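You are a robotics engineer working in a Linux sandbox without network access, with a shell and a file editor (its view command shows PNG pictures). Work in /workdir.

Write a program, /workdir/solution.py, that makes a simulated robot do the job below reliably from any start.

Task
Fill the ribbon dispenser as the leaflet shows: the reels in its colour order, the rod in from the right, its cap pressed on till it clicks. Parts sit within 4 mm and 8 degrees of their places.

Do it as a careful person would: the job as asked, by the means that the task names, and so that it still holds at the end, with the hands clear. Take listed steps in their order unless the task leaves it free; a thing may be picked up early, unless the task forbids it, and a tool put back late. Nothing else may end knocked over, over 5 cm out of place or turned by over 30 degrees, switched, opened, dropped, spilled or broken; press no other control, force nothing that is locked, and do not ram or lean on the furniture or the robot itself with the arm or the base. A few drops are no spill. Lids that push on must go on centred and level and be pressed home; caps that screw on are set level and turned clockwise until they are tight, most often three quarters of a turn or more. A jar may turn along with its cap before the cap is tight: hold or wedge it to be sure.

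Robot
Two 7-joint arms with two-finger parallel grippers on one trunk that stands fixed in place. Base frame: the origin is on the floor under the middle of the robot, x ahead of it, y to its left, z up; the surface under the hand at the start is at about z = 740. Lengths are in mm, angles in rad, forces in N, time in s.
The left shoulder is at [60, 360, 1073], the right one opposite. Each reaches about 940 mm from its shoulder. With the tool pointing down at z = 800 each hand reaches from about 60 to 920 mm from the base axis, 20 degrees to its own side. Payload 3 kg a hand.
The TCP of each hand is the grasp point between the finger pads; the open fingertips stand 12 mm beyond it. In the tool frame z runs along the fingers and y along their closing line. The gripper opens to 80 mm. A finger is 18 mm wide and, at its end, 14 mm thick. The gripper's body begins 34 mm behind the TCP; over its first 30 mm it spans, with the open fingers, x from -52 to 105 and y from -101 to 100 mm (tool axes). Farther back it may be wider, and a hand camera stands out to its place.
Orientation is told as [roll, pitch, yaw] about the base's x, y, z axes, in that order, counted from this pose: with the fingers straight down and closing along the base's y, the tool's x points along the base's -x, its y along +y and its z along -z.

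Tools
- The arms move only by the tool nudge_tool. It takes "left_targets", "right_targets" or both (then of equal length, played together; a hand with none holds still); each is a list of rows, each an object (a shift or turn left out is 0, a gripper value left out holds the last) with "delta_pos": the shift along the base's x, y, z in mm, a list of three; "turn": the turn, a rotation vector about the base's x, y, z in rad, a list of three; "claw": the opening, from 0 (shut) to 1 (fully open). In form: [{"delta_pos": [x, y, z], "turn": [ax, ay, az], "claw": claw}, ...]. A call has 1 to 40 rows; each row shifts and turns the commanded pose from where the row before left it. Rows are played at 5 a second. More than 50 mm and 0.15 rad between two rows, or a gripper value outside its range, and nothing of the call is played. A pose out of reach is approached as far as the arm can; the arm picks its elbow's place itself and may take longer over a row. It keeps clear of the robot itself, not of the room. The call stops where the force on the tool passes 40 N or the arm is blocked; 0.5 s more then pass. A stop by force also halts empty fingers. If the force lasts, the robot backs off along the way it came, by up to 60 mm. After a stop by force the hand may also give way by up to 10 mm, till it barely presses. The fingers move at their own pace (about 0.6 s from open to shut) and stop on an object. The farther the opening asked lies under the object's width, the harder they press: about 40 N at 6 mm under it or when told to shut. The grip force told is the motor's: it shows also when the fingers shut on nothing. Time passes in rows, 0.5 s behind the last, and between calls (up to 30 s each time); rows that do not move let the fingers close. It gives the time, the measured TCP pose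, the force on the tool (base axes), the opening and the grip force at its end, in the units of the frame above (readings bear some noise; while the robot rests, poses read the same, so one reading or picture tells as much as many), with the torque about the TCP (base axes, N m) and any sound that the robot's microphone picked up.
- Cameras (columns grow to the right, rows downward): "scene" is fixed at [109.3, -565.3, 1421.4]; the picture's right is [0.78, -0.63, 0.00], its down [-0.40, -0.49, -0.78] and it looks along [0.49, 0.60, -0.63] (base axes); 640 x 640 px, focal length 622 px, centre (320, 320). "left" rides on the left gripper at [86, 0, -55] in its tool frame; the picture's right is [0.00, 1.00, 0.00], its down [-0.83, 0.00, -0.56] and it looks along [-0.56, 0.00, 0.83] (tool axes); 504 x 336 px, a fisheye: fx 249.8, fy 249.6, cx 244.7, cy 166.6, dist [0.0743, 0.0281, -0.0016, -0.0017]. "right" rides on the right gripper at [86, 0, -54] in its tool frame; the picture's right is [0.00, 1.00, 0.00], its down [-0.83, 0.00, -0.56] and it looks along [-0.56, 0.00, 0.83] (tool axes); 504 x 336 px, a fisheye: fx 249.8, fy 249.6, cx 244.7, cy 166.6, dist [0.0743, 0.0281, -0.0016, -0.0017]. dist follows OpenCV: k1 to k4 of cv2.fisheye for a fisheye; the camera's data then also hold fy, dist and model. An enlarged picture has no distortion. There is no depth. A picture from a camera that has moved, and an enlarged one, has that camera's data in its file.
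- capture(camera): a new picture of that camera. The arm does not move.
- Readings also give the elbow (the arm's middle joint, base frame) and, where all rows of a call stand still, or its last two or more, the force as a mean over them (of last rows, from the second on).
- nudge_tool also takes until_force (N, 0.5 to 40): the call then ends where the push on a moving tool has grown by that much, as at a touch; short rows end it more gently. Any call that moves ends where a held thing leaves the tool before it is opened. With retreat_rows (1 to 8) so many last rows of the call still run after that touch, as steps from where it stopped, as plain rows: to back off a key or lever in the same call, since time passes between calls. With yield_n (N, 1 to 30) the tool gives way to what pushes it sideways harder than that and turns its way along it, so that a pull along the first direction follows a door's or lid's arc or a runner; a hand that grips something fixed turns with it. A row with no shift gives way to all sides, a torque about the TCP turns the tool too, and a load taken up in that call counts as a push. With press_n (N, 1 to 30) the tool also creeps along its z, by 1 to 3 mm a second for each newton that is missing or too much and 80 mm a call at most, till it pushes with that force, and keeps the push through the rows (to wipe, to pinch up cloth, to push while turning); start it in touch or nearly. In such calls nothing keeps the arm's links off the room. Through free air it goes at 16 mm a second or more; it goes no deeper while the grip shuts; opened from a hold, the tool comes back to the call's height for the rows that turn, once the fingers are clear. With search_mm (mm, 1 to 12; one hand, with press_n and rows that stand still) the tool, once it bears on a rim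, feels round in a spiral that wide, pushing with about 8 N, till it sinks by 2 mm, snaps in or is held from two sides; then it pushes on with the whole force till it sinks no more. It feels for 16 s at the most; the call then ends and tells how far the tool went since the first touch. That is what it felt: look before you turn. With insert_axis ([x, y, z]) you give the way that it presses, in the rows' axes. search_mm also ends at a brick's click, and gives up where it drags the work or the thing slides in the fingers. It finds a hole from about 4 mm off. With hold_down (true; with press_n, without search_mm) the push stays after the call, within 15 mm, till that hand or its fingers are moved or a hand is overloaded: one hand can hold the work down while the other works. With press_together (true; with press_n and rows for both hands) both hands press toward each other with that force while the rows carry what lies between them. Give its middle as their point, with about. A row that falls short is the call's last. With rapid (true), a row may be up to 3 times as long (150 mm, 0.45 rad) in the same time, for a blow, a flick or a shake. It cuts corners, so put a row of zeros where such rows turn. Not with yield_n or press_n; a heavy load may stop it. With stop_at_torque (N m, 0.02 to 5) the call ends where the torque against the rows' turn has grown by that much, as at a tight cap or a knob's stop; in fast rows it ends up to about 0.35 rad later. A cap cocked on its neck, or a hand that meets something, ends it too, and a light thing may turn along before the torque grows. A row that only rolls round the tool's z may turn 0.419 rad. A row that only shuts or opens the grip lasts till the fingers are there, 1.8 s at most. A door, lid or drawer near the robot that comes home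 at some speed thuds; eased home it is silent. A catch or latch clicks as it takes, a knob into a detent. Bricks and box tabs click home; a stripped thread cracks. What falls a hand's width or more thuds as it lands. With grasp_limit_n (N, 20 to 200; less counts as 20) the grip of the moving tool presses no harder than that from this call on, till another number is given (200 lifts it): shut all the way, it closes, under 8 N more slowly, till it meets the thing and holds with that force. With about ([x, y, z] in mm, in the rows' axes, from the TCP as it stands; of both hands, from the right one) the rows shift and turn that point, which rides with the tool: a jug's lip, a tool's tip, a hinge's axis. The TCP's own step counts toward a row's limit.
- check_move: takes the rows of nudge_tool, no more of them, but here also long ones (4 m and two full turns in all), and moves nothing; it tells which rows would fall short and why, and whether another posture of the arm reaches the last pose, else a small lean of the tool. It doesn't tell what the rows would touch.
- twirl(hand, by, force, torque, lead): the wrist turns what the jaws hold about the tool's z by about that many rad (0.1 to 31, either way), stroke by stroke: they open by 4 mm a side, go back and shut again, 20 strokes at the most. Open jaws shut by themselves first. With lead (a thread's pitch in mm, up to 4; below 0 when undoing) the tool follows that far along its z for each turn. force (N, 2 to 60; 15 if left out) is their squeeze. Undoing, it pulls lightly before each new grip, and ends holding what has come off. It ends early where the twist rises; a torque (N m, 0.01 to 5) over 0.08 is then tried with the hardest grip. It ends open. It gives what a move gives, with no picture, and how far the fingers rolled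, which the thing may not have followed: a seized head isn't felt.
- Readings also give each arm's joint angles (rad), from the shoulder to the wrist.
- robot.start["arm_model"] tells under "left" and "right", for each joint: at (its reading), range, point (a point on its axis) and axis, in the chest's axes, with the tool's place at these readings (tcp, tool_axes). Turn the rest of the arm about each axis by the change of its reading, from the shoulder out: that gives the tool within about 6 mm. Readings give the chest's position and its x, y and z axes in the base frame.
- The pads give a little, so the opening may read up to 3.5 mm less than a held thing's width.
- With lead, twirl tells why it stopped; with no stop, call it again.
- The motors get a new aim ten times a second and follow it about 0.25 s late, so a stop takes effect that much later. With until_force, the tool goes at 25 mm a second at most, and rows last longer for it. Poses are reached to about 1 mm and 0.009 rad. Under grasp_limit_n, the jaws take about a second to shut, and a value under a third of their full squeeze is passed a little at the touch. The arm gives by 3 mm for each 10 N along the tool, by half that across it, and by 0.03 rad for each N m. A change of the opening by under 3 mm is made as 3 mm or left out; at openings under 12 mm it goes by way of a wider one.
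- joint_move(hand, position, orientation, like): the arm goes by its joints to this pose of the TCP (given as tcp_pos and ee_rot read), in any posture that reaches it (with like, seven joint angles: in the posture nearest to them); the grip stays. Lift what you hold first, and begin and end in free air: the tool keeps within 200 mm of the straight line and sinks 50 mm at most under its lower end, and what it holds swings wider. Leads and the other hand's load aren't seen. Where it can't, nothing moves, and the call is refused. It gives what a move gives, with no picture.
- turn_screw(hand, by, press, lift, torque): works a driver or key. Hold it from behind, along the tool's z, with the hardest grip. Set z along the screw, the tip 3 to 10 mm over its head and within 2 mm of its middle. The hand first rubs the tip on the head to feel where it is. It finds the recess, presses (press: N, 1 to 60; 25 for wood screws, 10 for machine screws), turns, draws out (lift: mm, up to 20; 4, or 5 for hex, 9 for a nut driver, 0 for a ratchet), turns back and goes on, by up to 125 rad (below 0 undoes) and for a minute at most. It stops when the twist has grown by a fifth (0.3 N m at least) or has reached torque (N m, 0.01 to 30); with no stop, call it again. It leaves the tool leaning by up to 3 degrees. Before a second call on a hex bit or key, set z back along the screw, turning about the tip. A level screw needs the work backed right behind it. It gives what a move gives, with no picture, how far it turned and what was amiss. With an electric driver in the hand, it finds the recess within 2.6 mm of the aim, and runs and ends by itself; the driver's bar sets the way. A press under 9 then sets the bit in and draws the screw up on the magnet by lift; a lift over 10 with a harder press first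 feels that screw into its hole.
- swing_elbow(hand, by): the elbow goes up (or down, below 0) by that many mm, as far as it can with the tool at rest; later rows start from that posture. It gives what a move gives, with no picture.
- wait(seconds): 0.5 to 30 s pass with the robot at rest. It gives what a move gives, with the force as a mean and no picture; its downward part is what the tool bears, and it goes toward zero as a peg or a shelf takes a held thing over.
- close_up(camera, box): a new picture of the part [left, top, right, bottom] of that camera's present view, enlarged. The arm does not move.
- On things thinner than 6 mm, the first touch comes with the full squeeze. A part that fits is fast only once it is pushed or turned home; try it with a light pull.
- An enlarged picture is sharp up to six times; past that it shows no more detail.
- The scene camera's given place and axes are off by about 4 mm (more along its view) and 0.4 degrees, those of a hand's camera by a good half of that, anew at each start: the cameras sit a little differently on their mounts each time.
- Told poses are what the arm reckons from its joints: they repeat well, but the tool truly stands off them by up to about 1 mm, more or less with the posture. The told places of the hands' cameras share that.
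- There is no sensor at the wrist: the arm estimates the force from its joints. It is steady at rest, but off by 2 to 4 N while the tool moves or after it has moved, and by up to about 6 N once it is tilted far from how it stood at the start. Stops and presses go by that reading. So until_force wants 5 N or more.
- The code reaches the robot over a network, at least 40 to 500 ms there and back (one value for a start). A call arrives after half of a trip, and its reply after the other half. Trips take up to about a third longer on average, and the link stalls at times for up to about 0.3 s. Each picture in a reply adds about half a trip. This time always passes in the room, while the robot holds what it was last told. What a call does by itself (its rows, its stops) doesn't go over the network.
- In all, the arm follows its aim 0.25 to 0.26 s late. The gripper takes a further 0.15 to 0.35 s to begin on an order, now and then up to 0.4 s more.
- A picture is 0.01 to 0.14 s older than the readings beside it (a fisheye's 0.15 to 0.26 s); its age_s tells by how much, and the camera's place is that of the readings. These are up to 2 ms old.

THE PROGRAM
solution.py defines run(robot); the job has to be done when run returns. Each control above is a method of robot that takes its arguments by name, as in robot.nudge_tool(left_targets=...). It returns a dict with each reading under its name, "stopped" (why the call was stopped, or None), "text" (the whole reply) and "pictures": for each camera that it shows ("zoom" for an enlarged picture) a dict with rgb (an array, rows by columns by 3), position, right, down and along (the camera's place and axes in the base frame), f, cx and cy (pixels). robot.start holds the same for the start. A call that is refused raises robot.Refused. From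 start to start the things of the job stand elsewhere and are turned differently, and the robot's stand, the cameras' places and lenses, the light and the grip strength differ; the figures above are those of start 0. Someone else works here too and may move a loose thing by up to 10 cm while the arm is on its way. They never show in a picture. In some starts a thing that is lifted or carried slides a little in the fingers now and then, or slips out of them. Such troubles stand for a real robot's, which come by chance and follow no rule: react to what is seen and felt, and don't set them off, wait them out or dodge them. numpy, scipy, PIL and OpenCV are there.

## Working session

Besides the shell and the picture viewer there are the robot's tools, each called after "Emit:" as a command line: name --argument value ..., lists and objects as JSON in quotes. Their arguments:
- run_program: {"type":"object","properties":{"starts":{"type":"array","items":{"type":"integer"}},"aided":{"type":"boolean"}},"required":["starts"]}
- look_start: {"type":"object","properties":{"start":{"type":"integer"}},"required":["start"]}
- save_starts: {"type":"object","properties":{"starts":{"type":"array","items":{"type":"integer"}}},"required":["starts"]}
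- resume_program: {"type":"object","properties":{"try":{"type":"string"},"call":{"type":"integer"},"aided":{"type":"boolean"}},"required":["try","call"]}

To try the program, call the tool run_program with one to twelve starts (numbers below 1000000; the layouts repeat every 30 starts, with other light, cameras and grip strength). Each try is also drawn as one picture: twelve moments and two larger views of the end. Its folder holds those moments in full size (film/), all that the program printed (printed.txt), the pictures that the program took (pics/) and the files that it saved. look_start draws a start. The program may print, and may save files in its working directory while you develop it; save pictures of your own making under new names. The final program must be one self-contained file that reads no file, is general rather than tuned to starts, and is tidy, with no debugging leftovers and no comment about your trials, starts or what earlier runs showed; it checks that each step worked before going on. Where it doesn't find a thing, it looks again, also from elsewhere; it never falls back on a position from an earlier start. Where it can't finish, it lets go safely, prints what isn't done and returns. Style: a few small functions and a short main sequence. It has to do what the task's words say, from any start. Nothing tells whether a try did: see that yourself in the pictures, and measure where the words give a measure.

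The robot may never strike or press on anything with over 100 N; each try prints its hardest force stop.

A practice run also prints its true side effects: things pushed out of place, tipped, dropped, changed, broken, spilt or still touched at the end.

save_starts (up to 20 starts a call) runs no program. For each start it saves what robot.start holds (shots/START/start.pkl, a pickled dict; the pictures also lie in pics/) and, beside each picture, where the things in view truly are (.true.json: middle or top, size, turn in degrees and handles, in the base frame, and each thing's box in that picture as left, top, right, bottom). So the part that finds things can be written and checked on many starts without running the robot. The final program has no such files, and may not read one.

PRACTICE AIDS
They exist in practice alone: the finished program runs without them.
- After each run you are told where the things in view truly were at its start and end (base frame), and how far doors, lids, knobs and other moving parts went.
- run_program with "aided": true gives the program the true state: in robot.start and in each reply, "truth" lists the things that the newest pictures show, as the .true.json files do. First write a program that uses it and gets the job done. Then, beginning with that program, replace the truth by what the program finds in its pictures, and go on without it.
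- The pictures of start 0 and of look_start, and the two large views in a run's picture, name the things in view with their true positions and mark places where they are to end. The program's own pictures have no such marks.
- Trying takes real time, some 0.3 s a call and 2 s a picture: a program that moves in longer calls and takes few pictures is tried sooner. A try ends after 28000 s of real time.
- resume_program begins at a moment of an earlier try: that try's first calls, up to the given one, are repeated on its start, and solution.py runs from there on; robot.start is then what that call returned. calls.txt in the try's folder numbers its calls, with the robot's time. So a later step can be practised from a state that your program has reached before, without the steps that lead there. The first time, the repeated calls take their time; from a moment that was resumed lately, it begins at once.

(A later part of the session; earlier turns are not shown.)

```bash
cd /workdir && cat src/p1.py src/p2.py
```

```text
"""Fills the ribbon dispenser: dividers, reels in the leaflet's order, rod, cap.

Lengths are in mm and angles in degrees; a pose is a 4 x 4 matrix in the base frame.
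Things are found by fitting their edges to the pictures of the hands' cameras.
"""
from contextlib import suppress
from itertools import chain, islice, permutations, product

import cv2
import numpy as np
from numpy.linalg import inv, norm
from scipy.ndimage import gaussian_filter1d, grey_dilation, map_coordinates
from scipy.optimize import least_squares
from scipy.spatial import ConvexHull
from scipy.spatial.transform import Rotation


# ---------------------------------------------------------------- geometry

def frame(x=0, y=0, z=0, yaw=0, tilt=0, roll=0):
    pose = np.eye(4)
    pose[:3, :3] = Rotation.from_euler('xyz', [roll, tilt, yaw], degrees=True).as_matrix()
    pose[:3, 3] = x, y, z
    return pose


def figures(pose):
    """The six numbers from which frame makes this pose."""
    turns = np.arctan2(pose[1, 0], pose[0, 0]), -np.arcsin(np.clip(pose[2, 0], -1, 1)), np.arctan2(*pose[2, 1:3])
    return np.r_[pose[:3, 3], np.degrees(turns)]


def steps(start, end, pace):
    """Poses on the way from start to end, at most pace mm and a sixth as many degrees apart."""
    a, b = figures(start), figures(end)
    count = 1 + int(max(norm(b[:3] - a[:3]), 6 * norm(b[3:] - a[3:])) / pace)
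    return [frame(*values) for values in np.linspace(a, b, count + 1)[1:]]


def carried(pose, points):
    return np.asarray(points, float) @ pose[:3, :3].T + pose[:3, 3]


def unit(vectors):
    return vectors / (norm(vectors, axis=-1, keepdims=True) + 1e-9)


def nudged(pose, step, axes=np.eye(3)):
    """The pose shifted by step[:3] and turned about its origin by step[3:], in these axes."""
    result = pose.copy()
    result[:3, 3] += axes @ step[:3]
    if len(step) > 3:
        result[:3, :3] = Rotation.from_rotvec(axes @ step[3:], degrees=True).as_matrix() @ pose[:3, :3]
    return result


def aligned(pose, axis):
    """The pose turned the shortest way so that its y axis lies along this one."""
    normal = np.cross(pose[:3, 1], axis)
    return nudged(pose, np.r_[0, 0, 0, unit(normal) * np.degrees(np.arctan2(norm(normal), pose[:3, 1] @ axis))])


def levelled(pose):
    """The pose with its y axis made exactly upright or level, if it nearly is."""
    axis = unit(pose[:3, 1] * ((0, 0, 1) if abs(pose[2, 1]) > .7 else (1, 1, 0)))
    return aligned(pose, axis) if axis @ pose[:3, 1] > .99 else pose


def unspun(pose):
    """The pose turned about its y axis so that its x axis is level."""
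    x, y, z = pose[:3, 1]
    return frame(*pose[:3, 3], np.degrees(np.arctan2(-x, y)), 0, np.degrees(np.arctan2(z, np.hypot(x, y))))


def block(xs, ys, zs):
    return np.array(list(product(xs, ys, zs)), float)


def lathed(*profile):
    """Corners of a round piece about the y axis, from (y, radius) pairs."""
    turns = np.radians(np.arange(0, 360, 10))
    return np.array([(1.003 * r * np.cos(t), y, 1.003 * r * np.sin(t)) for y, r in profile for t in turns])


def ring(y, radius, facing, z=0):
    """Edge points of a hole or a printed circle on a face that looks along y."""
    turns = np.radians(np.arange(0, 360, 20))
    normal = (0, facing, 0)
    return [((radius * np.cos(t), y, z + radius * np.sin(t)), (-radius * np.sin(t) / 3, 0, radius * np.cos(t) / 3),
             normal, normal) for t in turns]


class Shape:
    """A union of convex pieces, with points along its edges and the two face normals at each."""

    def __init__(self, pieces, rings=(), spacing=4, least=1, grain=3):
        hulls = [ConvexHull(corners) for corners in pieces]
        self.planes = [np.unique(hull.equations.round(5), axis=0) for hull in hulls]
        rows = list(rings)
        for index, hull in enumerate(hulls):
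            others = self.planes[:index] + self.planes[index + 1:]
            rows += [row for row in self.edges(hull, spacing, least)
                     if not any((p[:, :3] @ row[0] + p[:, 3]).max() < .05 for p in others)]
        self.points, self.strokes, self.first, self.second = np.array(rows, float).transpose(1, 0, 2)
        self.sharp = (self.first * self.second).sum(1) < .85
        self.sharp[:len(rings)] = True
        self.pieces, self.corners, self.grain = pieces, np.vstack(pieces), grain
        self.middle = (self.corners.min(0) + self.corners.max(0)) / 2
        self.radius = norm(self.corners - self.middle, axis=1).max()

    @staticmethod
    def edges(hull, spacing, least):
        for i, neighbours in enumerate(hull.neighbors):
            for j in neighbours[neighbours > i]:
                first, second = hull.equations[[i, j], :3]
                if first @ second < .9999:
                    a, b = hull.points[np.intersect1d(hull.simplices[i], hull.simplices[j])]
                    count = max(least, round(norm(b - a) / spacing))
                    for k in range(count):
                        yield a + (b - a) * (k + .5) / count, (b - a) / count, first, second

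    def distance(self, points):
        """How far points (in the shape's frame) are outside it; below 0 inside."""
        return np.min([(points @ p[:, :3].T + p[:, 3]).max(-1) for p in self.planes], axis=0)

    def hides(self, points, eye, margin):
        """Which points the shape, grown by margin, hides from the eye (all in its frame)."""
        hidden = np.zeros(len(points), bool)
        for planes in self.planes:
            start = points @ planes[:, :3].T + planes[:, 3] - margin
            slope = (eye - points) @ planes[:, :3].T + 1e-9
            enter = np.where(slope < 0, -start / slope, 0).max(1)
            hidden |= np.maximum(enter, 0) < np.where(slope > 0, -start / slope, 1).min(1)
        return hidden

    def seen_from(self, eye):
        """Indices of the edge points that show from the eye, and which of them are outline."""
        rays = eye - self.points
        first, second = (self.first * rays).sum(1) > 0, (self.second * rays).sum(1) > 0
        shown = np.flatnonzero((first != second) | (first & second & self.sharp))
        shown = shown[~self.hides(self.points[shown], eye, -.1)]
        return shown, (first != second)[shown]


def apart(shape, pose, other):
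    """How far the shape at one pose sticks out of itself at the other."""
    return shape.distance(carried(inv(other) @ pose, shape.corners)).max()


def clear(bodies, others, margin):
    """Whether all (shape, pose) pairs of one list keep this far from those of the other."""
    for (a, here), (b, there) in product(bodies, others):
        between = inv(there) @ here
        if b.distance(carried(between, a.middle)) < a.radius + margin and min(
                b.distance(carried(between, a.points)).min(), a.distance(carried(inv(between), b.points)).min()) < margin:
            return False
    return True


# ---------------------------------------------------------------- the kit and the hand
# Each part's y axis is the rod's direction when it sits in the box, whose origin is under its floor.

TABLE_HEIGHT, MAT_HEIGHT = 740, 748
SLOTS = 41.25, 13.75, -13.75, -41.25
BAYS = 55, 27.5, 0, -27.5, -55
WALL, AXLE = 75.1, 34

BOX = Shape([block((-37, 37), (s * (WALL - 8), s * WALL), (0, 54)) for s in (1, -1)]
            + [block(xs, (8 - WALL, WALL - 8), (0, z)) for xs, z in (((-37, -29), 26), ((-29, 29), 6), ((29, 37), 42))],
            [row for s in (1, -1) for row in ring(s * WALL, 5, s, AXLE) + ring(s * (WALL - 8), 5, -s, AXLE)], 6, grain=5)
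DIVIDER = Shape([np.vstack([block((-x, x), (-2.04, 2.04), (z,))
                            for x, z in ((30.5, -23.5), (32, -22), (32, 14.7), (24, 23.5))])],
                ring(2, 6, 1, 4.5) + ring(-2, 6, -1, 4.5), least=5)
REEL = Shape([lathed((-10, 28), (-8.5, 28)), lathed((-8.5, 26.3), (8.5, 26.3)), lathed((8.5, 28), (10, 28))],
             [row for s in (1, -1) for r in (6.8, 12) for row in ring(10 * s, r, s)])
ROD = Shape([lathed((-9, 8), (-6, 11), (7, 11), (9, 9)), lathed((9, 4), (167, 4), (171, 2))], spacing=6)
CAP = Shape([lathed((-9, 11), (6, 11), (9, 8))], ring(-9, 4, -1))
RAILS = Shape([block((-25, 25), (-7, 7), (-23.5, -11.5))])
STANDS = Shape([block((-9, 9), (y - 4, y + 4), (-16, 1)) for y in (24, 145)])
LEAN = frame(tilt=31)
LEAFLET = Shape([np.vstack([carried(LEAN, block((0,), (-210, 210), (3, 312))), block((185,), (-200, 200), (0,))])],
                spacing=12, grain=9)
BANDS = [carried(LEAN, block((0,), np.arange(-3, 4) - 85 - 20.7 * k, np.arange(40, 65, 3))) for k in range(5)]

# A hand's frame has its origin at the TCP; with the fingers straight down its axes are the base's.
FINGERS = [Shape([np.vstack([block((-9, 9), (0, 14 * s), (-12, 8)), block((-11, 11), (4 * s, 27 * s), (34,))])])
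           for s in (1, -1)]
PALM = Shape([np.vstack([block((-15, 15), (-102, 102), (34,)), block((-30, 30), (-102, 102), (100,))])], spacing=10)
WRIST = Shape([block((28, 50.5), (-14, 14), (41.5, 90)), block((-105, -68), (-16, 16), (50, 90)),
               block((-55, 55), (-75, 75), (100, 240))], spacing=10)


def hand_bodies(hand, gap):
    """The shapes of a hand with their poses; its own camera sees all but the last."""
    return [(FINGERS[0], hand @ frame(y=gap / 2)), (FINGERS[1], hand @ frame(y=-gap / 2)), (PALM, hand), (WRIST, hand)]


# ---------------------------------------------------------------- pictures

# Hue and its range, then the ranges of saturation and brightness, all relative to the grey mat.
TINTS = {'red': (-4, 14, .52, 1, .3, 9), 'yellow': (46, 8, .5, 1, .8, 9), 'green': (141, 35, .22, 1, .1, 9),
         'blue': (221, 22, .33, 1, .1, 9), 'pink': (-12, 24, .16, .5, .9, 9), 'wood': (32, 10, .24, .85, .6, 9),
         'white': (0, 180, 0, .27, 1.05, 9), 'black': (0, 180, 0, .35, 0, .75), 'grey': (0, 180, 0, .2, .5, 1.7),
         'glaring wood': (52, 16, .19, .42, 2, 9)}
COLOURS = 'red', 'yellow', 'green', 'blue', 'pink'
SIDES = np.array([np.cos(np.arange(8) * np.pi / 4), np.sin(np.arange(8) * np.pi / 4)])


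def tinted(colours, name):
    """How well white-balanced colours fit a tint, from 0 to 1."""
    hue, spread, pale, rich, dark, bright = TINTS[name]
    row = np.float32(np.append(colours, (0, 0, 0))).reshape(1, -1, 3)
    h, s, v = cv2.cvtColor(row, cv2.COLOR_RGB2HSV)[0, :-1].T
    misfit = [(abs((h - hue + 180) % 360 - 180) - spread) / 6, (pale - s) / .08, (s - rich) / .08,
              (dark - v) / .3, (v - bright) / .3]
    fit = (1 - np.clip(np.max(misfit, axis=0), 0, 1)).reshape(np.shape(colours)[:-1])
    return np.maximum(fit, tinted(colours, 'glaring wood')) if name == 'wood' else fit


def filled(inner, outer, name):
    """How well the colours just inside an outline fit a tint; glossy black shows best against those outside."""
    if name == 'black':
        return np.clip((1 - inner.mean(-1) / (outer.mean(-1) + .01)) / .25, 0, 1)
    return tinted(inner, name)


class View:
    """A picture with its camera's pose, the bodies of the hand that took it, and the mat's colour."""

    def __init__(self, picture, mount=np.eye(4), grey=100, bodies=()):
        self.lens, self.bodies = picture, list(bodies)
        self.told = np.eye(4)
        self.told[:3] = np.column_stack([picture[key] for key in ('right', 'down', 'along', 'position')])
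        self.told[:3, :3] = Rotation.from_matrix(self.told[:3, :3]).as_matrix()
        self.camera = self.told @ mount
        self.eye = self.camera[:3, 3]
        self.image = cv2.GaussianBlur(np.float32(picture['rgb'] / grey), (0, 0), .6)

    def pixels(self, points):
        lens, local = self.lens, (points - self.eye) @ self.camera[:3, :3]
        flat = local[..., :2] / np.maximum(local[..., 2:], 1)
        if lens.get('model') == 'fisheye':
            radius = norm(flat, axis=-1, keepdims=True) + 1e-9
            theta = np.arctan(radius)
            flat = flat * theta * np.polyval([*lens['dist'][::-1], 1], theta ** 2) / radius
        return flat * (lens['f'], lens.get('fy', lens['f'])) + (lens['cx'] - .5, lens['cy'] - .5)

    def inside(self, pixels, border=3):
        return ((pixels > border) & (pixels < np.subtract(self.image.shape[1::-1], border + 1))).all(-1)

    def colours(self, pixels):
        count = pixels.size // 2
        rows = np.resize(np.float32(pixels), (count // 256 + 1, 256, 2))
        colours = cv2.remap(self.image, rows, None, cv2.INTER_LINEAR, borderMode=cv2.BORDER_REPLICATE)
        return colours.reshape(-1, 3)[:count].reshape(*pixels.shape[:-1], 3)

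    def shows(self, points, bodies=()):
        """Which points are in the picture and hidden neither by the hand nor by these bodies."""
        shown = self.inside(self.pixels(points))
        for shape, pose in [*self.bodies, *bodies]:
            back = inv(pose)
            shown[shown] = ~shape.hides(carried(back, points[shown]), carried(back, self.eye), 1)
        return shown

    def free_of(self, bodies):
        """A map of the picture that is 0 at its border, on the hand and on these bodies, else 1."""
        free = np.pad(np.ones(np.subtract(self.image.shape[:2], 4), np.uint8), 2)
        for shape, pose in [*self.bodies, *bodies]:
            for corners in shape.pieces:
                points = carried(pose, corners)
                points = points[(points - self.eye) @ self.camera[:3, 2] > 10]
                if len(points):
                    cv2.fillConvexPoly(free, cv2.convexHull(np.int32(self.pixels(points))), 0)
        return cv2.erode(free, np.ones((3, 3)))


class Edges:
    """The edge points of a shape at a pose that a view shows, with their normals in the picture."""

    def __init__(self, view, shape, tint, pose, bodies=(), sketch=False):
        index, outline = shape.seen_from(carried(inv(pose), view.eye))
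        if sketch:
            shown = outline & (np.cumsum(outline) % (1 + outline.sum() // 48) == 0)
        else:
            shown = view.shows(carried(pose, shape.points[index]), bodies)
        index, self.outline, self.share = index[shown], outline[shown], shown.sum() / max(len(shown), 1)
        self.view, self.tint, self.local = view, tint, shape.points[index]
        self.usable = self.outline.sum() >= 8
        points = carried(pose, self.local)
        self.pixels = view.pixels(points)
        strokes = view.pixels(points + .1 * shape.strokes[index] @ pose[:3, :3].T) - self.pixels
        self.along, self.lengths = unit(strokes), norm(strokes, axis=1) + 1e-6
        outward = view.pixels(points + .1 * (shape.first + shape.second)[index] @ pose[:3, :3].T) - self.pixels
        normals = self.along[:, ::-1] * (1, -1)
        self.normals = normals * np.where((normals * outward).sum(1) < 0, -1, 1)[:, None]
        self.scale = view.lens['f'] / norm(carried(pose, shape.middle) - view.eye)
        self.side = max(2, round(shape.grain * self.scale / 4))

    def scan(self, reach):
        """Every half pixel along each normal: the offset, the colour's slope and how like the shape's edge it is."""
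        offsets = np.arange(-np.ceil(reach) - self.side, np.ceil(reach) + self.side + .1, .5)
        line = self.pixels[:, None] + offsets[:, None] * self.normals[:, None]
        colours = np.mean([self.view.colours(line + k * self.along[:, None]) for k in (-1.5, 0, 1.5)], axis=0)
        slope = norm(gaussian_filter1d(colours, 1.4, axis=1, order=1, mode='nearest'), axis=2)
        peaks = (slope >= np.roll(slope, 1, 1)) & (slope > np.roll(slope, -1, 1)) & (abs(offsets) <= reach)
        inner, outer = np.roll(colours, 2 * self.side, 1), np.roll(colours, -2 * self.side, 1)
        contrast = np.minimum(10 * slope, norm(inner - outer, axis=2)) / (colours.mean(2) + .3)
        fill = np.where(self.outline[:, None], .4 + .6 * filled(inner, outer, self.tint), .8)
        return offsets, slope, peaks * fill * contrast / (contrast + .12)

    def match(self, reach):
        """Pairs each point with the likeliest edge of the picture within reach pixels."""
        offsets, slope, likeness = self.scan(reach)
        rows, best = np.arange(len(slope)), np.argmax(likeness * np.exp(-(offsets / reach) ** 2), axis=1)
        before, here, after = (slope[rows, best + k] for k in (-1, 0, 1))
        self.offset = offsets[best] + np.clip((after - before) / np.maximum(2 * here - before - after, 1e-6), -1, 1) / 4
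        self.found, self.strength = self.pixels + self.offset[:, None] * self.normals, likeness[rows, best]
        return self

    def misfit(self, pose):
        return ((self.view.pixels(carried(pose, self.local)) - self.pixels) * self.normals).sum(1)

    def slopes(self, pose, axes):
        """How many pixels each point moves along its normal for each of the pose's six steps."""
        return np.array([self.misfit(nudged(pose, step, axes)) - self.misfit(pose) for step in np.eye(6) * .01]) / .01

    def quality(self):
        """From 0 to 1: how many points lie on an edge of the picture, with the tint inside the outline."""
        if not self.usable:
            return 0
        tolerance = max(.8, .3 * self.scale)
        self.match(2 * tolerance)
        support = np.minimum(self.strength / np.where(self.outline, .6, .35), 1) * np.exp(-.5 * (self.offset / tolerance) ** 2)
        inner, outer = (self.view.colours((self.pixels + k * self.side * self.normals)[self.outline]) for k in (-1.5, 1.5))
        return self.all_round(support) * (filled(inner, outer, self.tint).mean() * min(1, 3 * self.share)) ** .5

    def all_round(self, values):
        """A mean of the points' values that is low unless they are good on every side of the shape."""
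        sides = np.maximum(self.normals @ SIDES, 0) ** 4 * self.lengths[:, None] / self.lengths.sum()
        return np.exp(np.log((values @ sides + .002) / (sides.sum(0) + .005)).mean(-1))


def rough_step(edges, pose, spread, axes):
    """Searches the whole spread about the pose for the step that lays most points on edges."""
    slopes, random = edges.slopes(pose, axes), np.random.default_rng(0)
    sway = norm(slopes.T * spread, axis=1).mean()
    offsets, _, likeness = edges.scan(4 * sway + 2)
    steps = np.zeros((1, 6))
    for width in 1, .5, .25, .12, .06:
        blur = max(1, .3 * sway * width)
        near = np.exp(-.5 * (np.arange(-6 * blur, 6 * blur + 1) / 2 / blur) ** 2)
        field = grey_dilation(likeness, structure=near[None] - 1)
        steps = np.vstack([steps, random.choice(steps, 1200) + random.normal(size=(1200, 6)) * spread * width])
        columns = np.clip((steps @ slopes - offsets[0]) * 2 + .5, 0, len(offsets) - 1).astype(int)
        scores = field[np.arange(len(field)), columns].mean(1) - .004 * np.square(steps / spread).sum(1)
        steps = steps[np.argsort(-scores)[:40]]
    return steps[0]


def refine(view, shape, tint, pose, spread, bodies=(), axes=np.eye(3)):
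    """Fits a shape's edges to the view, within about spread of pose; gives the pose and its quality."""
    edges, prior = Edges(view, shape, tint, pose, bodies), np.diag(1 / np.square(spread))
    if not edges.usable:
        return pose, 0
    step = rough_step(edges, pose, np.array(spread), axes)
    for mm in 2.5, 1.5, 1, .7:
        here = nudged(pose, step, axes)
        edges = Edges(view, shape, tint, here, bodies)
        if not edges.usable:
            return pose, 0
        reach, slopes, change = max(1.5, mm * edges.scale), edges.slopes(here, axes), np.zeros(6)
        edges.match(reach)
        for _ in range(4):
            weighted = slopes * edges.strength ** 2 / (1 + (3 * (change @ slopes - edges.offset) / reach) ** 2)
            weighted *= 300 / len(edges.offset)
            change = np.linalg.solve(weighted @ slopes.T + prior, weighted @ edges.offset - prior @ step)
        step = step + change
    pose = nudged(pose, step, axes)
    return pose, Edges(view, shape, tint, pose, bodies).quality()


def looked_up(free, pixels):
    return free[tuple(np.clip(np.int32(pixels[..., 1 - k] + .5), 0, free.shape[k] - 1) for k in (0, 1))] > 0


def outline_scores(view, free, shape, tint, pose, shifts):
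    """For each shift of the pose, how well the tint fills the shape's outline and ends there."""
    edges = Edges(view, shape, tint, pose, sketch=True)
    pixels = view.pixels(shifts[:, None] + carried(pose, edges.local))
    across = edges.normals * shape.grain * edges.scale * .9
    inner, outer = view.colours(pixels - across), view.colours(pixels + across)
    contrast = np.clip(norm(inner - outer, axis=2) / (norm(inner + outer, axis=2) + .3) / .18, 0, 1)
    return edges.all_round(np.where(looked_up(free, pixels), filled(inner, outer, tint) * contrast, .2))


def distinct(shape, poses, grains):
    """The first six poses of a shape that differ by so many of its grains."""
    kept = []
    for pose in poses:
        if len(kept) < 6 and all(apart(shape, pose, other) > grains * shape.grain for other in kept):
            kept.append(pose)
    return kept


def guesses(view, free, shape, tint, rest, spots):
    """The likeliest poses of a shape on one of the spots, in a rest given as roll, height and range of yaw."""
    (roll, height, span), square, found = rest, block((-1, 0, 1), (-1, 0, 1), (0,)), []
    places, rim = spots + (0, 0, height), .47 * np.ptp(shape.corners, axis=0) * (span <= 60 and not roll)
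    around = view.pixels(places[:, None] + np.vstack([square * min(15, shape.radius / 3), square * rim]))
    places = places[(looked_up(free, around) * tinted(view.colours(around), tint)).sum(1) > 1.5]
    cells = np.unique(places[:, :2] // (20 * shape.grain), axis=0, return_inverse=True)[1].ravel()
    yaws = np.linspace(-span / 2, span / 2, 1 + 2 * int(span * shape.radius / shape.grain / 240))
    for cell, yaw in product(np.unique(cells), yaws):
        middle = places[cells == cell].mean(0)
        pose, shifts = frame(*middle, yaw, roll=roll) @ frame(*-shape.middle), places[cells == cell] - middle
        scores = outline_scores(view, free, shape, tint, pose, shifts)
        found += [(scores[k], pose, shifts[k]) for k in np.flatnonzero(scores > max(.2, .7 * scores.max()))]
    found.sort(key=lambda item: -item[0])
    return distinct(shape, [nudged(pose, shift) for _, pose, shift in found[:300]], 2.5)


def carved(views, bodies, mat, tint, grid):
    """For each point of the grid, how surely it has the tint in all views that show it; below 0 within the bodies."""
    fill, telling = np.ones(len(grid)), np.zeros(len(grid))
    for view in views:
        shown, pixels, rays = view.shows(grid, bodies), view.pixels(grid), grid - view.eye
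        fill[shown] = np.minimum(fill, tinted(view.colours(pixels), tint))[shown]
        against_mat = mat.distance(grid + rays * (MAT_HEIGHT - grid[:, 2:]) / rays[:, 2:]) < -8
        telling += shown & against_mat & looked_up(view.free_of([body for body in bodies if body[0] is not BOX]), pixels)
    fill *= np.interp(telling, (0, 3), (.3, 1))
    for shape, pose in bodies:
        fill[shape.distance(carried(inv(pose), grid)) < -1.5] = -1
    return fill


def tumbles(views, bodies, mat, shape, tint, near):
    """The likeliest poses, turned any way, at which a shape near a point fills the space that has its tint."""
    corner, counts, random = np.r_[near[:2] - 110, MAT_HEIGHT], (74, 74, 32), np.random.default_rng(0)
    cells = block(*map(range, counts))
    fill = carved(views, bodies, mat, tint, corner + 3 * cells)
    rim = np.flatnonzero((shape.first * shape.second).sum(1) < .85)
    rim = rim[::1 + len(rim) // 70]
    probes = np.vstack([shape.points[rim] - shape.middle + mm * unit(shape.first + shape.second)[rim] for mm in (-2.5, 6)])

    def scores(states):
        points = Rotation.from_rotvec(states[:, 3:], degrees=True).as_matrix() @ probes.T + states[:, :3, None]
        inner, outer = np.hsplit(map_coordinates(fill.reshape(counts), points.swapaxes(0, 1) / 3, order=1), 2)
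        return inner.mean(1) - .7 * np.maximum(outer, 0).mean(1)

    states = np.c_[3 * random.choice(cells[np.argsort(-fill)[:max(100, (fill > .6).sum())]], 30000),
                   Rotation.random(30000, random).as_rotvec(degrees=True)]
    for width, count in zip(np.geomspace(6, .7, 40), np.geomspace(400, 60, 40).astype(int)):
        states = states[np.argsort(-scores(states))[:count]]
        tries = states + random.normal(size=(20, count, 6)) * width * (1, 1, 1, 2, 2, 2) * (np.arange(20) > 0)[:, None, None]
        states = tries[scores(tries.reshape(-1, 6)).reshape(20, -1).argmax(0), np.arange(count)]
    return distinct(shape, [nudged(frame(*corner), state) @ frame(*-shape.middle) for state in states], 1.5)


def mount_from(sightings):
    """The camera's pose on its mount under which the box stands still and level in all (view, box pose) pairs."""
    start = frame(*sightings[0][1][:2, 3], MAT_HEIGHT, figures(sightings[0][1])[3])

    def misfits(step):
        mount, box = nudged(np.eye(4), step[:6]), nudged(start, step[6:])
        errors = [inv(box) @ view.told @ mount @ inv(view.camera) @ seen for view, seen in sightings]
        return np.concatenate([step / (3, 3, 4, .3, .3, .3, 99, 99, .5, .1, .1, 99)] + [
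            np.r_[e[:3, 3] / .4, Rotation.from_matrix(e[:3, :3]).as_rotvec(degrees=True) / .2] for e in errors])
    return nudged(np.eye(4), least_squares(misfits, np.zeros(12), loss='soft_l1').x[:6])


def mat_in(views):
    """The space over the mat: a column on the rectangle round the largest grey patch at its height."""
    grid = block(np.arange(150, 1050, 5), np.arange(-650, 650, 5), (MAT_HEIGHT,))
    shown = np.array([view.shows(grid) for view in views])
    grey = shown * np.array([tinted(view.colours(view.pixels(grid)), 'grey') for view in views])
    mask = np.uint8(grey.sum(0) > .6 * shown.sum(0)).reshape(180, -1)
    mask = cv2.morphologyEx(cv2.morphologyEx(mask, cv2.MORPH_OPEN, np.ones((5, 5))), cv2.MORPH_CLOSE, np.ones((1, 27)))
    labels = cv2.connectedComponents(mask)[1].ravel()
    patch = grid[labels == np.bincount(labels[labels > 0]).argmax()]
    corners = cv2.boxPoints(cv2.minAreaRect(np.float32(patch[:, :2])))
    return Shape([np.array([(x, y, z) for x, y in corners for z in (0, 2000)])], spacing=2000)
```

```bash
cd /workdir && cat src/p3.py src/p4.py
```

```text
# ---------------------------------------------------------------- the arms

class Mishap(Exception):
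    """A step went otherwise than planned."""


STILL = {'delta_pos': [0, 0, 0]}


class Arm:
    """One arm with its gripper and camera, and the part that it holds."""

    def __init__(self, robot, name, side):
        self.robot, self.name, self.side = robot, name, side
        self.mount, self.grey, self.held, self.held_gap, self.clicked = np.eye(4), 100, None, 0, False
        self.home = frame(520, 400 * side, 1020)
        self.read(robot.start)
        self.first_view, self.first_pose = View(robot.start['pictures'][name]), self.pose

    def read(self, reply):
        self.pose = frame(*reply[self.name + '_tcp_pos'], *np.degrees(reply[self.name + '_ee_rot'][::-1]))
        self.gap, self.force = reply[self.name + '_finger_gap'], np.array(reply[self.name + '_contact_force'])
        self.twist = reply[self.name + '_joint angles'][2]
        self.clicked |= any(sound in reply.get('text', '') for sound in ('snap', 'click'))
        if self.held and self.gap < max(1.5, self.held_gap - 8):
            part, self.held = self.held, None
            part.place(part.pose, known=False)
            self.open(self.gap + 15)
            raise Mishap(f'the {part.name} slipped from the fingers')

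    def strain(self, hand):
        """How awkward a pose of the hand is for this arm; infinite if it is out of its range or off its side."""
        (yaw, tilt, roll), wrist = figures(hand)[3:], carried(hand, (0, 0, 210))
        reach = norm(wrist - (60, 360 * self.side, 1073))
        inward = self.side * (self.home[1, 3] - np.array([hand[1, 3], wrist[1]]))
        if not (340 < reach < 800 and -135 < yaw * self.side < 110 and -45 < tilt < 70 and abs(roll) < 38
                and -110 < inward.min() and inward.max() < 530):
            return np.inf
        return ((reach - 560) / 170) ** 4 + (yaw / 60) ** 2 + (tilt / 40) ** 2 + (roll / 5) ** 2

    def rows(self, poses, pace):
        """Rows that lead through the poses, with a short rest at each."""
        rows, last = [], self.pose
        for end in poses:
            for pose in steps(last, end, pace):
                turn = Rotation.from_matrix(pose[:3, :3] @ last[:3, :3].T).as_rotvec()
                rows.append({'delta_pos': (pose - last)[:3, 3].tolist(), 'turn': turn.tolist()})
                last = pose
            rows.append(STILL)
        return rows

    def reaches(self, *poses):
        reply = self.robot.check_move(**{self.name + '_targets': self.rows(poses, 150)})
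        return not reply.get(self.name + ' hand would fall short')

    def play(self, rows, **options):
        for first in range(0, len(rows), 40):
            reply = self.robot.nudge_tool(**{self.name + '_targets': rows[first:first + 40]}, **options)
            self.read(reply)
            if reply['stopped']:
                break
        return reply

    def move(self, *poses, pace=35):
        stopped = self.play(self.rows(poses, pace) + [STILL])['stopped']
        if stopped or apart(FINGERS[0], self.pose, poses[-1]) > 6:
            raise Mishap(stopped or f'the {self.name} hand fell short')

    def go_home(self):
        """Rises and swings home joint by joint, which also brings a strayed elbow back over the shoulder."""
        self.move(frame(z=max(0, self.home[2, 3] - self.pose[2, 3])) @ self.pose)
        self.read(self.robot.joint_move(hand=self.name, position=self.home[:3, 3].tolist(), orientation=[0, 0, 0],
                                        like=[0, 0, 0, 2.3, 0, .9, 0]))

    def aim(self, hand, point=(0, 0, 0)):
        """Makes a short move that brings a point of the hand's frame exactly to its place."""
        self.move(hand, pace=10)
        for _ in range(3):
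            error = carried(hand, point) - carried(self.pose, point)
            if norm(error) < .5:
                break
            self.move(nudged(self.pose, .7 * error))

    def feel(self, hand, pace, force=8):
        """Moves slowly to a pose, or up to a touch; tells how far is left."""
        reply = self.play(self.rows([hand], pace), until_force=force)
        return norm((hand - self.pose)[:3, 3]) if reply['stopped'] else 0

    def open(self, gap):
        self.play([{'claw': min(1, gap / 80)}, STILL, STILL])

    def look(self, points=None):
        """The camera's whole view, or a close-up of these points."""
        if points is None:
            picture = self.robot.capture(camera=self.name)['pictures'][self.name]
        else:
            size = np.array(self.first_view.image.shape[1::-1])
            pixels = np.clip(self.pixels(points), 0, size)
            half = np.clip(.6 * np.ptp(pixels, axis=0).max() + 12, 42, size.min() / 2)
            middle = np.clip((pixels.min(0) + pixels.max(0)) / 2, half, size - half)
            box = [round(value) for value in (*(middle - half), *(middle + half))]
            picture = self.robot.close_up(camera=self.name, box=box)['pictures']['zoom']
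        return View(picture, self.mount, self.grey, hand_bodies(self.pose, self.gap)[:-1])

    def pixels(self, points):
        return self.first_view.pixels(carried(self.first_pose @ inv(self.pose), points))

    def sees(self, point):
        """Whether a point is near the camera and well inside its view."""
        return (norm(point - self.pose[:3, 3]) < 150
                and (abs(self.pixels(point) - (250, 150)) < (130, 110)).all())


# ---------------------------------------------------------------- the parts and their grips

class Part:
    """A thing with its believed pose, which may ride with an arm or with the box.

    rests: how it can lie, as (roll, height of its middle, range of yaw); wobble: how far it may tilt from that.
    turns: the turns that leave it looking the same.
    grips, tips: poses of the hand in its frame that can put it into the box, or tip it upright.
    """

    def __init__(self, name, shape, tint, rests, wobble=.1, turns=(), grips=(), tips=()):
        self.name, self.shape, self.tint, self.rests, self.wobble = name, shape, tint, rests, wobble
        self.turns, self.grips, self.tips, self.is_round = turns, grips, tips, len(turns) > 2
        self.handled = self.fast = False
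        self.place(frame(600, 0, MAT_HEIGHT), known=False)

    def place(self, pose, carrier=None, known=True):
        self.carrier, self.known = carrier, known
        self.local = inv(carrier.pose) @ pose if carrier else pose

    def correct(self, pose):
        """Takes over a measured pose, but for the turns that no picture shows."""
        if not self.turns:
            return self.place(frame(*figures(pose)[:4]))
        pose = min((pose @ turn for turn in self.turns), key=lambda turned: norm(turned - self.pose))
        if self.is_round:
            pose = nudged(aligned(self.pose, pose[:3, 1]), (pose - self.pose)[:3, 3])
        self.place(pose, self.carrier)

    @property
    def pose(self):
        return self.carrier.pose @ self.local if self.carrier else self.local

    @property
    def middle(self):
        return carried(self.pose, self.shape.middle)

    def pinches(self):
        """Grips along each of its axes, from all round, deep and shallow: to move it however it lies."""
        for axis, spin, flip, depth in product((frame(), frame(yaw=90), frame(roll=90)), SPINS, FLIPS, (33, 16, 8)):
            x, y, z = carried(inv(axis @ spin), self.shape.points).T
            reached = z > z.max() - depth
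            grip = axis @ spin @ frame(x[reached].mean(), 0, z.max() + 12 - depth) @ flip
            padded = reached & (abs(x - x[reached].mean()) < 8) & (z < z.max() + 18 - depth)
            if padded.any() and min(y[padded].max(), -y[padded].min()) > self.width(grip) / 2 - .5 < 36:
                yield grip

    def width(self, grip):
        return np.ptp(self.shape.corners @ grip[:3, 1])


FLIPS = np.eye(4), frame(yaw=180)
SPINS = [frame(tilt=spin) for spin in range(0, 360, 15)]
ROD_GRIP = frame(y=-8, z=2, yaw=-90, tilt=45)


def new_divider():
    return Part('divider', DIVIDER, 'wood', [(0, 23.5, 180), (90, 2, 360)], 2, FLIPS,
                [frame(z=19.5, tilt=tilt) for tilt in (0, -15, 15, -25)], [frame(y=13.5, z=3, yaw=90, tilt=62)])


def new_reel(colour):
    return Part(colour + ' reel', REEL, colour, [(0, 28, 180), (90, 10, 0)], 6, [a @ b for a in FLIPS for b in SPINS],
                [frame(tilt=tilt) @ frame(z=28) for tilt in (0, -20, 15)], [frame(y=6.5, z=1, yaw=90, tilt=62)])


def new_rod():
    return Part('rod', ROD, 'wood', [(0, 13, 360)], 2, SPINS, [ROD_GRIP])


def new_cap():
    return Part('cap', CAP, 'black', [(0, 11, 360), (90, 9, 0), (-90, 9, 0)], 10, SPINS,
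                [frame(y=7.5, yaw=90, tilt=61), frame(y=7.5, z=3, yaw=90, tilt=45)],
                [frame(y=-10, z=6, yaw=90, tilt=-35)])


# ---------------------------------------------------------------- the bench: room to move, and finding things

HOVER = frame(z=60)
SIGHT, WIDE_SIGHT = frame(25, 0, 110), frame(-5, 0, 160)
STATIONS = [frame(x, side * y, 205) for x, y in ((-130, 130), (65, 200), (-130, 380), (65, 420)) for side in (1, -1)]
ALL_ROUND = (-75, -25), (-40, -5), (0, -25), (0, 20), (40, -5), (75, -25)
POSSIBLE, LIKELY, SURE = .33, .57, .72


def cheapest(options):
    """The (cost, ...) options of finite cost without their costs, the cheapest first."""
    return [option[1:] for option in sorted(options, key=lambda option: option[0]) if option[0] < np.inf]


class Bench:
    """What is known of the things on the table, and the means to look at them."""

    def __init__(self, robot):
        self.robot, self.arms = robot, [Arm(robot, 'left', 1), Arm(robot, 'right', -1)]
        self.box = Part('dispenser', BOX, 'white', [(0, 27, 60)])
        self.leaflet = Part('leaflet', LEAFLET, 'white', [(0, LEAFLET.middle[2] + TABLE_HEIGHT - MAT_HEIGHT, 50)])
        self.dividers, self.rod, self.cap = [new_divider() for _ in SLOTS], new_rod(), new_cap()
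        self.reels = {colour: new_reel(colour) for colour in COLOURS}
        self.parts = [self.box, self.leaflet, *self.dividers, *self.reels.values(), self.rod, self.cap]
        self.holders, self.active = [], self.arms[0]
        self.mat = Shape([block((350, 900), (-350, 350), (0, 2000))], spacing=2000)

    def other(self, arm):
        return self.arms[arm is self.arms[0]]

    def bodies(self, but=None):
        """All known things as (shape, pose), but for one and what it carries."""
        return self.holders + [(part.shape, part.pose) for part in self.parts
                               if part.known and (but is None or but not in (part, part.carrier))]

    def over_box(self, points):
        return (abs(carried(inv(self.box.pose), points)[..., :2]) < (37, WALL)).all(-1)

    def sunk(self, bodies):
        """How far the bodies reach under the box's floor, the mat or the table."""
        points = np.vstack([carried(pose, shape.corners) for shape, pose in bodies])
        ground = np.where(self.mat.distance(points) < 5, MAT_HEIGHT, TABLE_HEIGHT) + 6 * self.over_box(points)
        return (ground - points[:, 2]).max()

    def travel(self, arm, hand):
        """Goes up, over at the lowest height that is clear, and on to the pose; a load is carried low."""
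        others = self.bodies(arm.held) + hand_bodies(self.other(arm).pose, self.other(arm).gap)
        for height in max(arm.pose[2, 3], 0 if arm.held else hand[2, 3]) + np.arange(0, 300, 12):
            up, over = (frame(z=height - pose[2, 3]) @ pose for pose in (arm.pose, hand))
            way = (hand_bodies(pose, arm.gap) + ([(arm.held.shape, pose @ arm.held.local)] if arm.held else [])
                   for pose in [up, *steps(up, over, 25)])
            if all(self.sunk(bodies) < -18 and clear(bodies, others, 10) for bodies in way):
                return arm.move(up, over, hand)
        raise Mishap(f'the {arm.name} hand has no free way')

    def use(self, arm):
        """Sends the other arm out of the way."""
        self.active, other = arm, self.other(arm)
        if norm(other.pose - other.home) > 20:
            other.go_home()
        if abs(arm.twist) > .7:
            arm.go_home()

    def visit(self, hands):
        """Takes an arm to one after another of these poses that is free, the easiest first."""
        options = [(arm.strain(hand) + norm(arm.pose - hand) / 200 + 2 * (arm is not self.active), arm, hand)
                   for arm in self.arms for hand in hands]
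        for arm, hand in cheapest(options):
            if clear(hand_bodies(hand, arm.gap), self.bodies(), 20):
                self.use(arm)
                if arm.reaches(hand):
                    self.travel(arm, hand)
                    yield arm

    def match(self, view, part, pose, width):
        spread = width, width, 3, part.wobble, part.wobble, min(10, 60 * width / part.shape.radius)
        load = [(inner.shape, pose @ inner.local) for inner in self.parts if inner.carrier is part]
        return refine(view, part.shape, part.tint, pose, spread, self.bodies(part) + load)

    def likenesses(self, view, part, margin, within=np.inf):
        """(pose, quality) of what looks like the part, up to margin off the mat and within this of its last place."""
        step = 1.4 * part.shape.grain
        spots = block(np.arange(250, 1100, step), np.arange(-650, 650, step), (MAT_HEIGHT,))
        spots = spots[(self.mat.distance(spots) < margin) & (norm((spots - part.middle)[:, :2], axis=1) < within)]
        spots[self.mat.distance(spots) > 5, 2] = TABLE_HEIGHT
        free = view.free_of(self.bodies(part))
        fits = [self.match(view, part, pose, part.shape.grain)
                for rest in part.rests for pose in guesses(view, free, part.shape, part.tint, rest, spots)]
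        return sorted((fit for fit in fits if fit[1] > POSSIBLE and clear([(part.shape, fit[0])], self.bodies(part), -4)),
                      key=lambda fit: -fit[1])

    def watch(self, arm, part):
        """Measures a part anew in a close-up from where the arm is; tells whether it was there."""
        view = arm.look(carried(part.pose, part.shape.corners))
        pose, quality = self.match(view, part, part.pose, 3)
        trust = part.known * (.3 if part.carrier or part is self.box else .15)
        fits = [(pose, quality + trust)]
        if not part.carrier and not (part.known and quality > SURE):
            fits += [(pose, quality + trust / 2) for pose, quality in self.likenesses(view, part, np.inf, 30)]
        pose, quality = max(fits, key=lambda fit: fit[1])
        if quality > SURE:
            part.correct(pose)
        return quality > SURE

    def inspect(self, part):
        """Looks closely for a part where it is believed to be, from up to three sides."""
        if self.active.sees(part.middle) and self.watch(self.active, part):
            return True
        hands = [frame(*part.middle, yaw, tilt) @ SIGHT for yaw in (0, 45, -45, 90, -90) for tilt in (0, -25)]
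        return any(self.watch(arm, part) for arm in islice(self.visit(hands), 3 if part.known else 2))

    def overviews(self, near):
        """Whole views from where the arm is and then from all over the table, the nearest first."""
        yield self.active.look()
        for hand in sorted((self.box.pose @ station for station in STATIONS), key=lambda pose: norm(pose[:3, 3] - near)):
            for arm in islice(self.visit([hand]), 1):
                yield arm.look()

    def find_fallen(self, part):
        """Looks from all round at the place where a part has fallen; tells whether it lies there, however turned."""
        self.inspect(self.box)
        hands = [frame(*part.middle[:2], MAT_HEIGHT + 25, *turn) @ WIDE_SIGHT for turn in ALL_ROUND]
        views = [arm.look() for hand in hands for arm in islice(self.visit([hand]), 1)]
        fits, bodies = [], self.bodies(part)
        for pose in [part.pose, *tumbles(views, bodies, self.mat, part.shape, part.tint, part.middle)] if views else []:
            for view, width in zip(2 * views, np.geomspace(3, .5, 2 * len(views))):
                pose = refine(view, part.shape, part.tint, pose, width * np.array((1, 1, 1, 2, 2, 2)), bodies)[0]
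            fits.append((pose, np.mean([Edges(view, part.shape, part.tint, pose, bodies).quality() for view in views])))
        pose, quality = max(fits, key=lambda fit: fit[1], default=(None, 0))
        if quality > .42:
            carrier = self.box if self.over_box(carried(pose, part.shape.middle)) else None
            part.place(unspun(pose) if part.is_round else pose, carrier)
        return quality > LIKELY or quality > .42 and self.inspect(part)

    def search(self, part, views, margin):
        """Looks closely at what resembles a part in the views; tells whether it is found."""
        last = part.pose
        for view in views:
            for pose, _ in self.likenesses(view, part, margin)[:2]:
                part.place(pose, known=False)
                if self.inspect(part):
                    return True
                part.place(last, known=False)
        return False

    def locate(self, part, views=()):
        """Confirms where a part is, or else searches for it: where it may have fallen, on the mat, on the table."""
        if part.known and self.inspect(part):
            return
        part.place(part.pose, known=False)
        if not (part.handled and self.find_fallen(part) or any(
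                self.search(part, chain(views, self.overviews(part.middle)), margin)
                for margin in (-15 if part.tint in ('wood', 'white') else 150, 500))):
            raise Mishap(f'the {part.name} cannot be found')


# ---------------------------------------------------------------- getting to know the bench

def calibrate(bench, arm):
    """Learns from views of the box how the arm's camera sits and how it shows the mat's grey."""
    box, sightings = bench.box, []
    bench.use(arm)
    for yaw, tilt in (0, 0), (0, -20), (0, 20), (70, 10), (-70, 10), (-60, -15), (60, -15), (0, -35):
        hand = box.pose @ frame(z=30, yaw=yaw, tilt=tilt) @ SIGHT
        if len(sightings) < 5 and arm.strain(hand) < np.inf and arm.reaches(hand):
            bench.travel(arm, hand)
            if not sightings:
                view, mat = arm.look(), carried(box.pose, block(np.arange(-75, -45, 3), np.arange(-60, 60, 3), (0,)))
                arm.grey = arm.grey * np.median(view.colours(view.pixels(mat)), axis=0)
            view = arm.look(carried(box.pose, BOX.corners))
            pose, quality = refine(view, BOX, 'white', box.pose, (5, 5, 5, 1, 1, 2))
            if quality > LIKELY:
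                sightings.append((view, pose))
    if len(sightings) < 3:
        raise Mishap('the dispenser is not where it was seen')
    arm.mount = mount_from(sightings)
    view, pose = sightings[-1]
    box.place(frame(*(view.told @ arm.mount @ inv(view.camera) @ pose)[:2, 3], MAT_HEIGHT, figures(pose)[3]))


def read_order(bench):
    """The reels' colours from left to right, as the leaflet's view from above shows them."""
    leaflet = bench.leaflet
    for arm in bench.visit([bench.box.pose @ frame(x, y, 230, tilt=-30) for x in (-60, -120) for y in (0, -60, 60)]):
        fits = bench.likenesses(arm.look(), leaflet, 400)
        if not fits or fits[0][1] < LIKELY:
            continue
        leaflet.place(fits[0][0])
        view = arm.look(carried(leaflet.pose, np.vstack(BANDS)))
        options = []
        for shift in range(-12, 13, 2):
            colours = view.colours(view.pixels(carried(leaflet.pose @ frame(y=shift), BANDS)))
            shares = {colour: tinted(colours, colour).mean(1) for colour in COLOURS}
            options += [(min(shares[colour][k] for k, colour in enumerate(order)), order)
                        for order in permutations(COLOURS)]
        share, order = max(options)
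        if share > .5:
            return order
    raise Mishap('the leaflet cannot be read')


def survey(bench):
    """Finds every thing and gives the order of the colours."""
    for arm in sorted(bench.arms, key=lambda arm: arm.side * arm.pose[1, 3]):
        bench.travel(arm, frame(420, 200 * arm.side, 1000, tilt=-10))
        pixels = arm.look().lens['rgb'][:200].reshape(-1, 3)
        arm.grey = np.percentile(pixels[np.ptp(pixels, axis=1) < .3 * pixels.max(1)], 40, axis=0)
    views = [arm.look() for arm in bench.arms]
    bench.mat = mat_in(views)
    bench.locate(bench.box, views)
    for arm in bench.arms:
        arm.home[1, 3] = bench.box.pose[1, 3] + 400 * arm.side
    for arm in bench.active, bench.other(bench.active):
        calibrate(bench, arm)
    order = read_order(bench)
    views = [arm.look() for station in STATIONS[:4] for arm in islice(bench.visit([bench.box.pose @ station]), 1)]
    bench.mat = mat_in(views)
    for part in bench.parts[2:]:
        bench.locate(part, views)
        if part in (*bench.dividers, bench.rod):
            bench.holders.append((STANDS if part is bench.rod else RAILS, part.pose))
    return order
```

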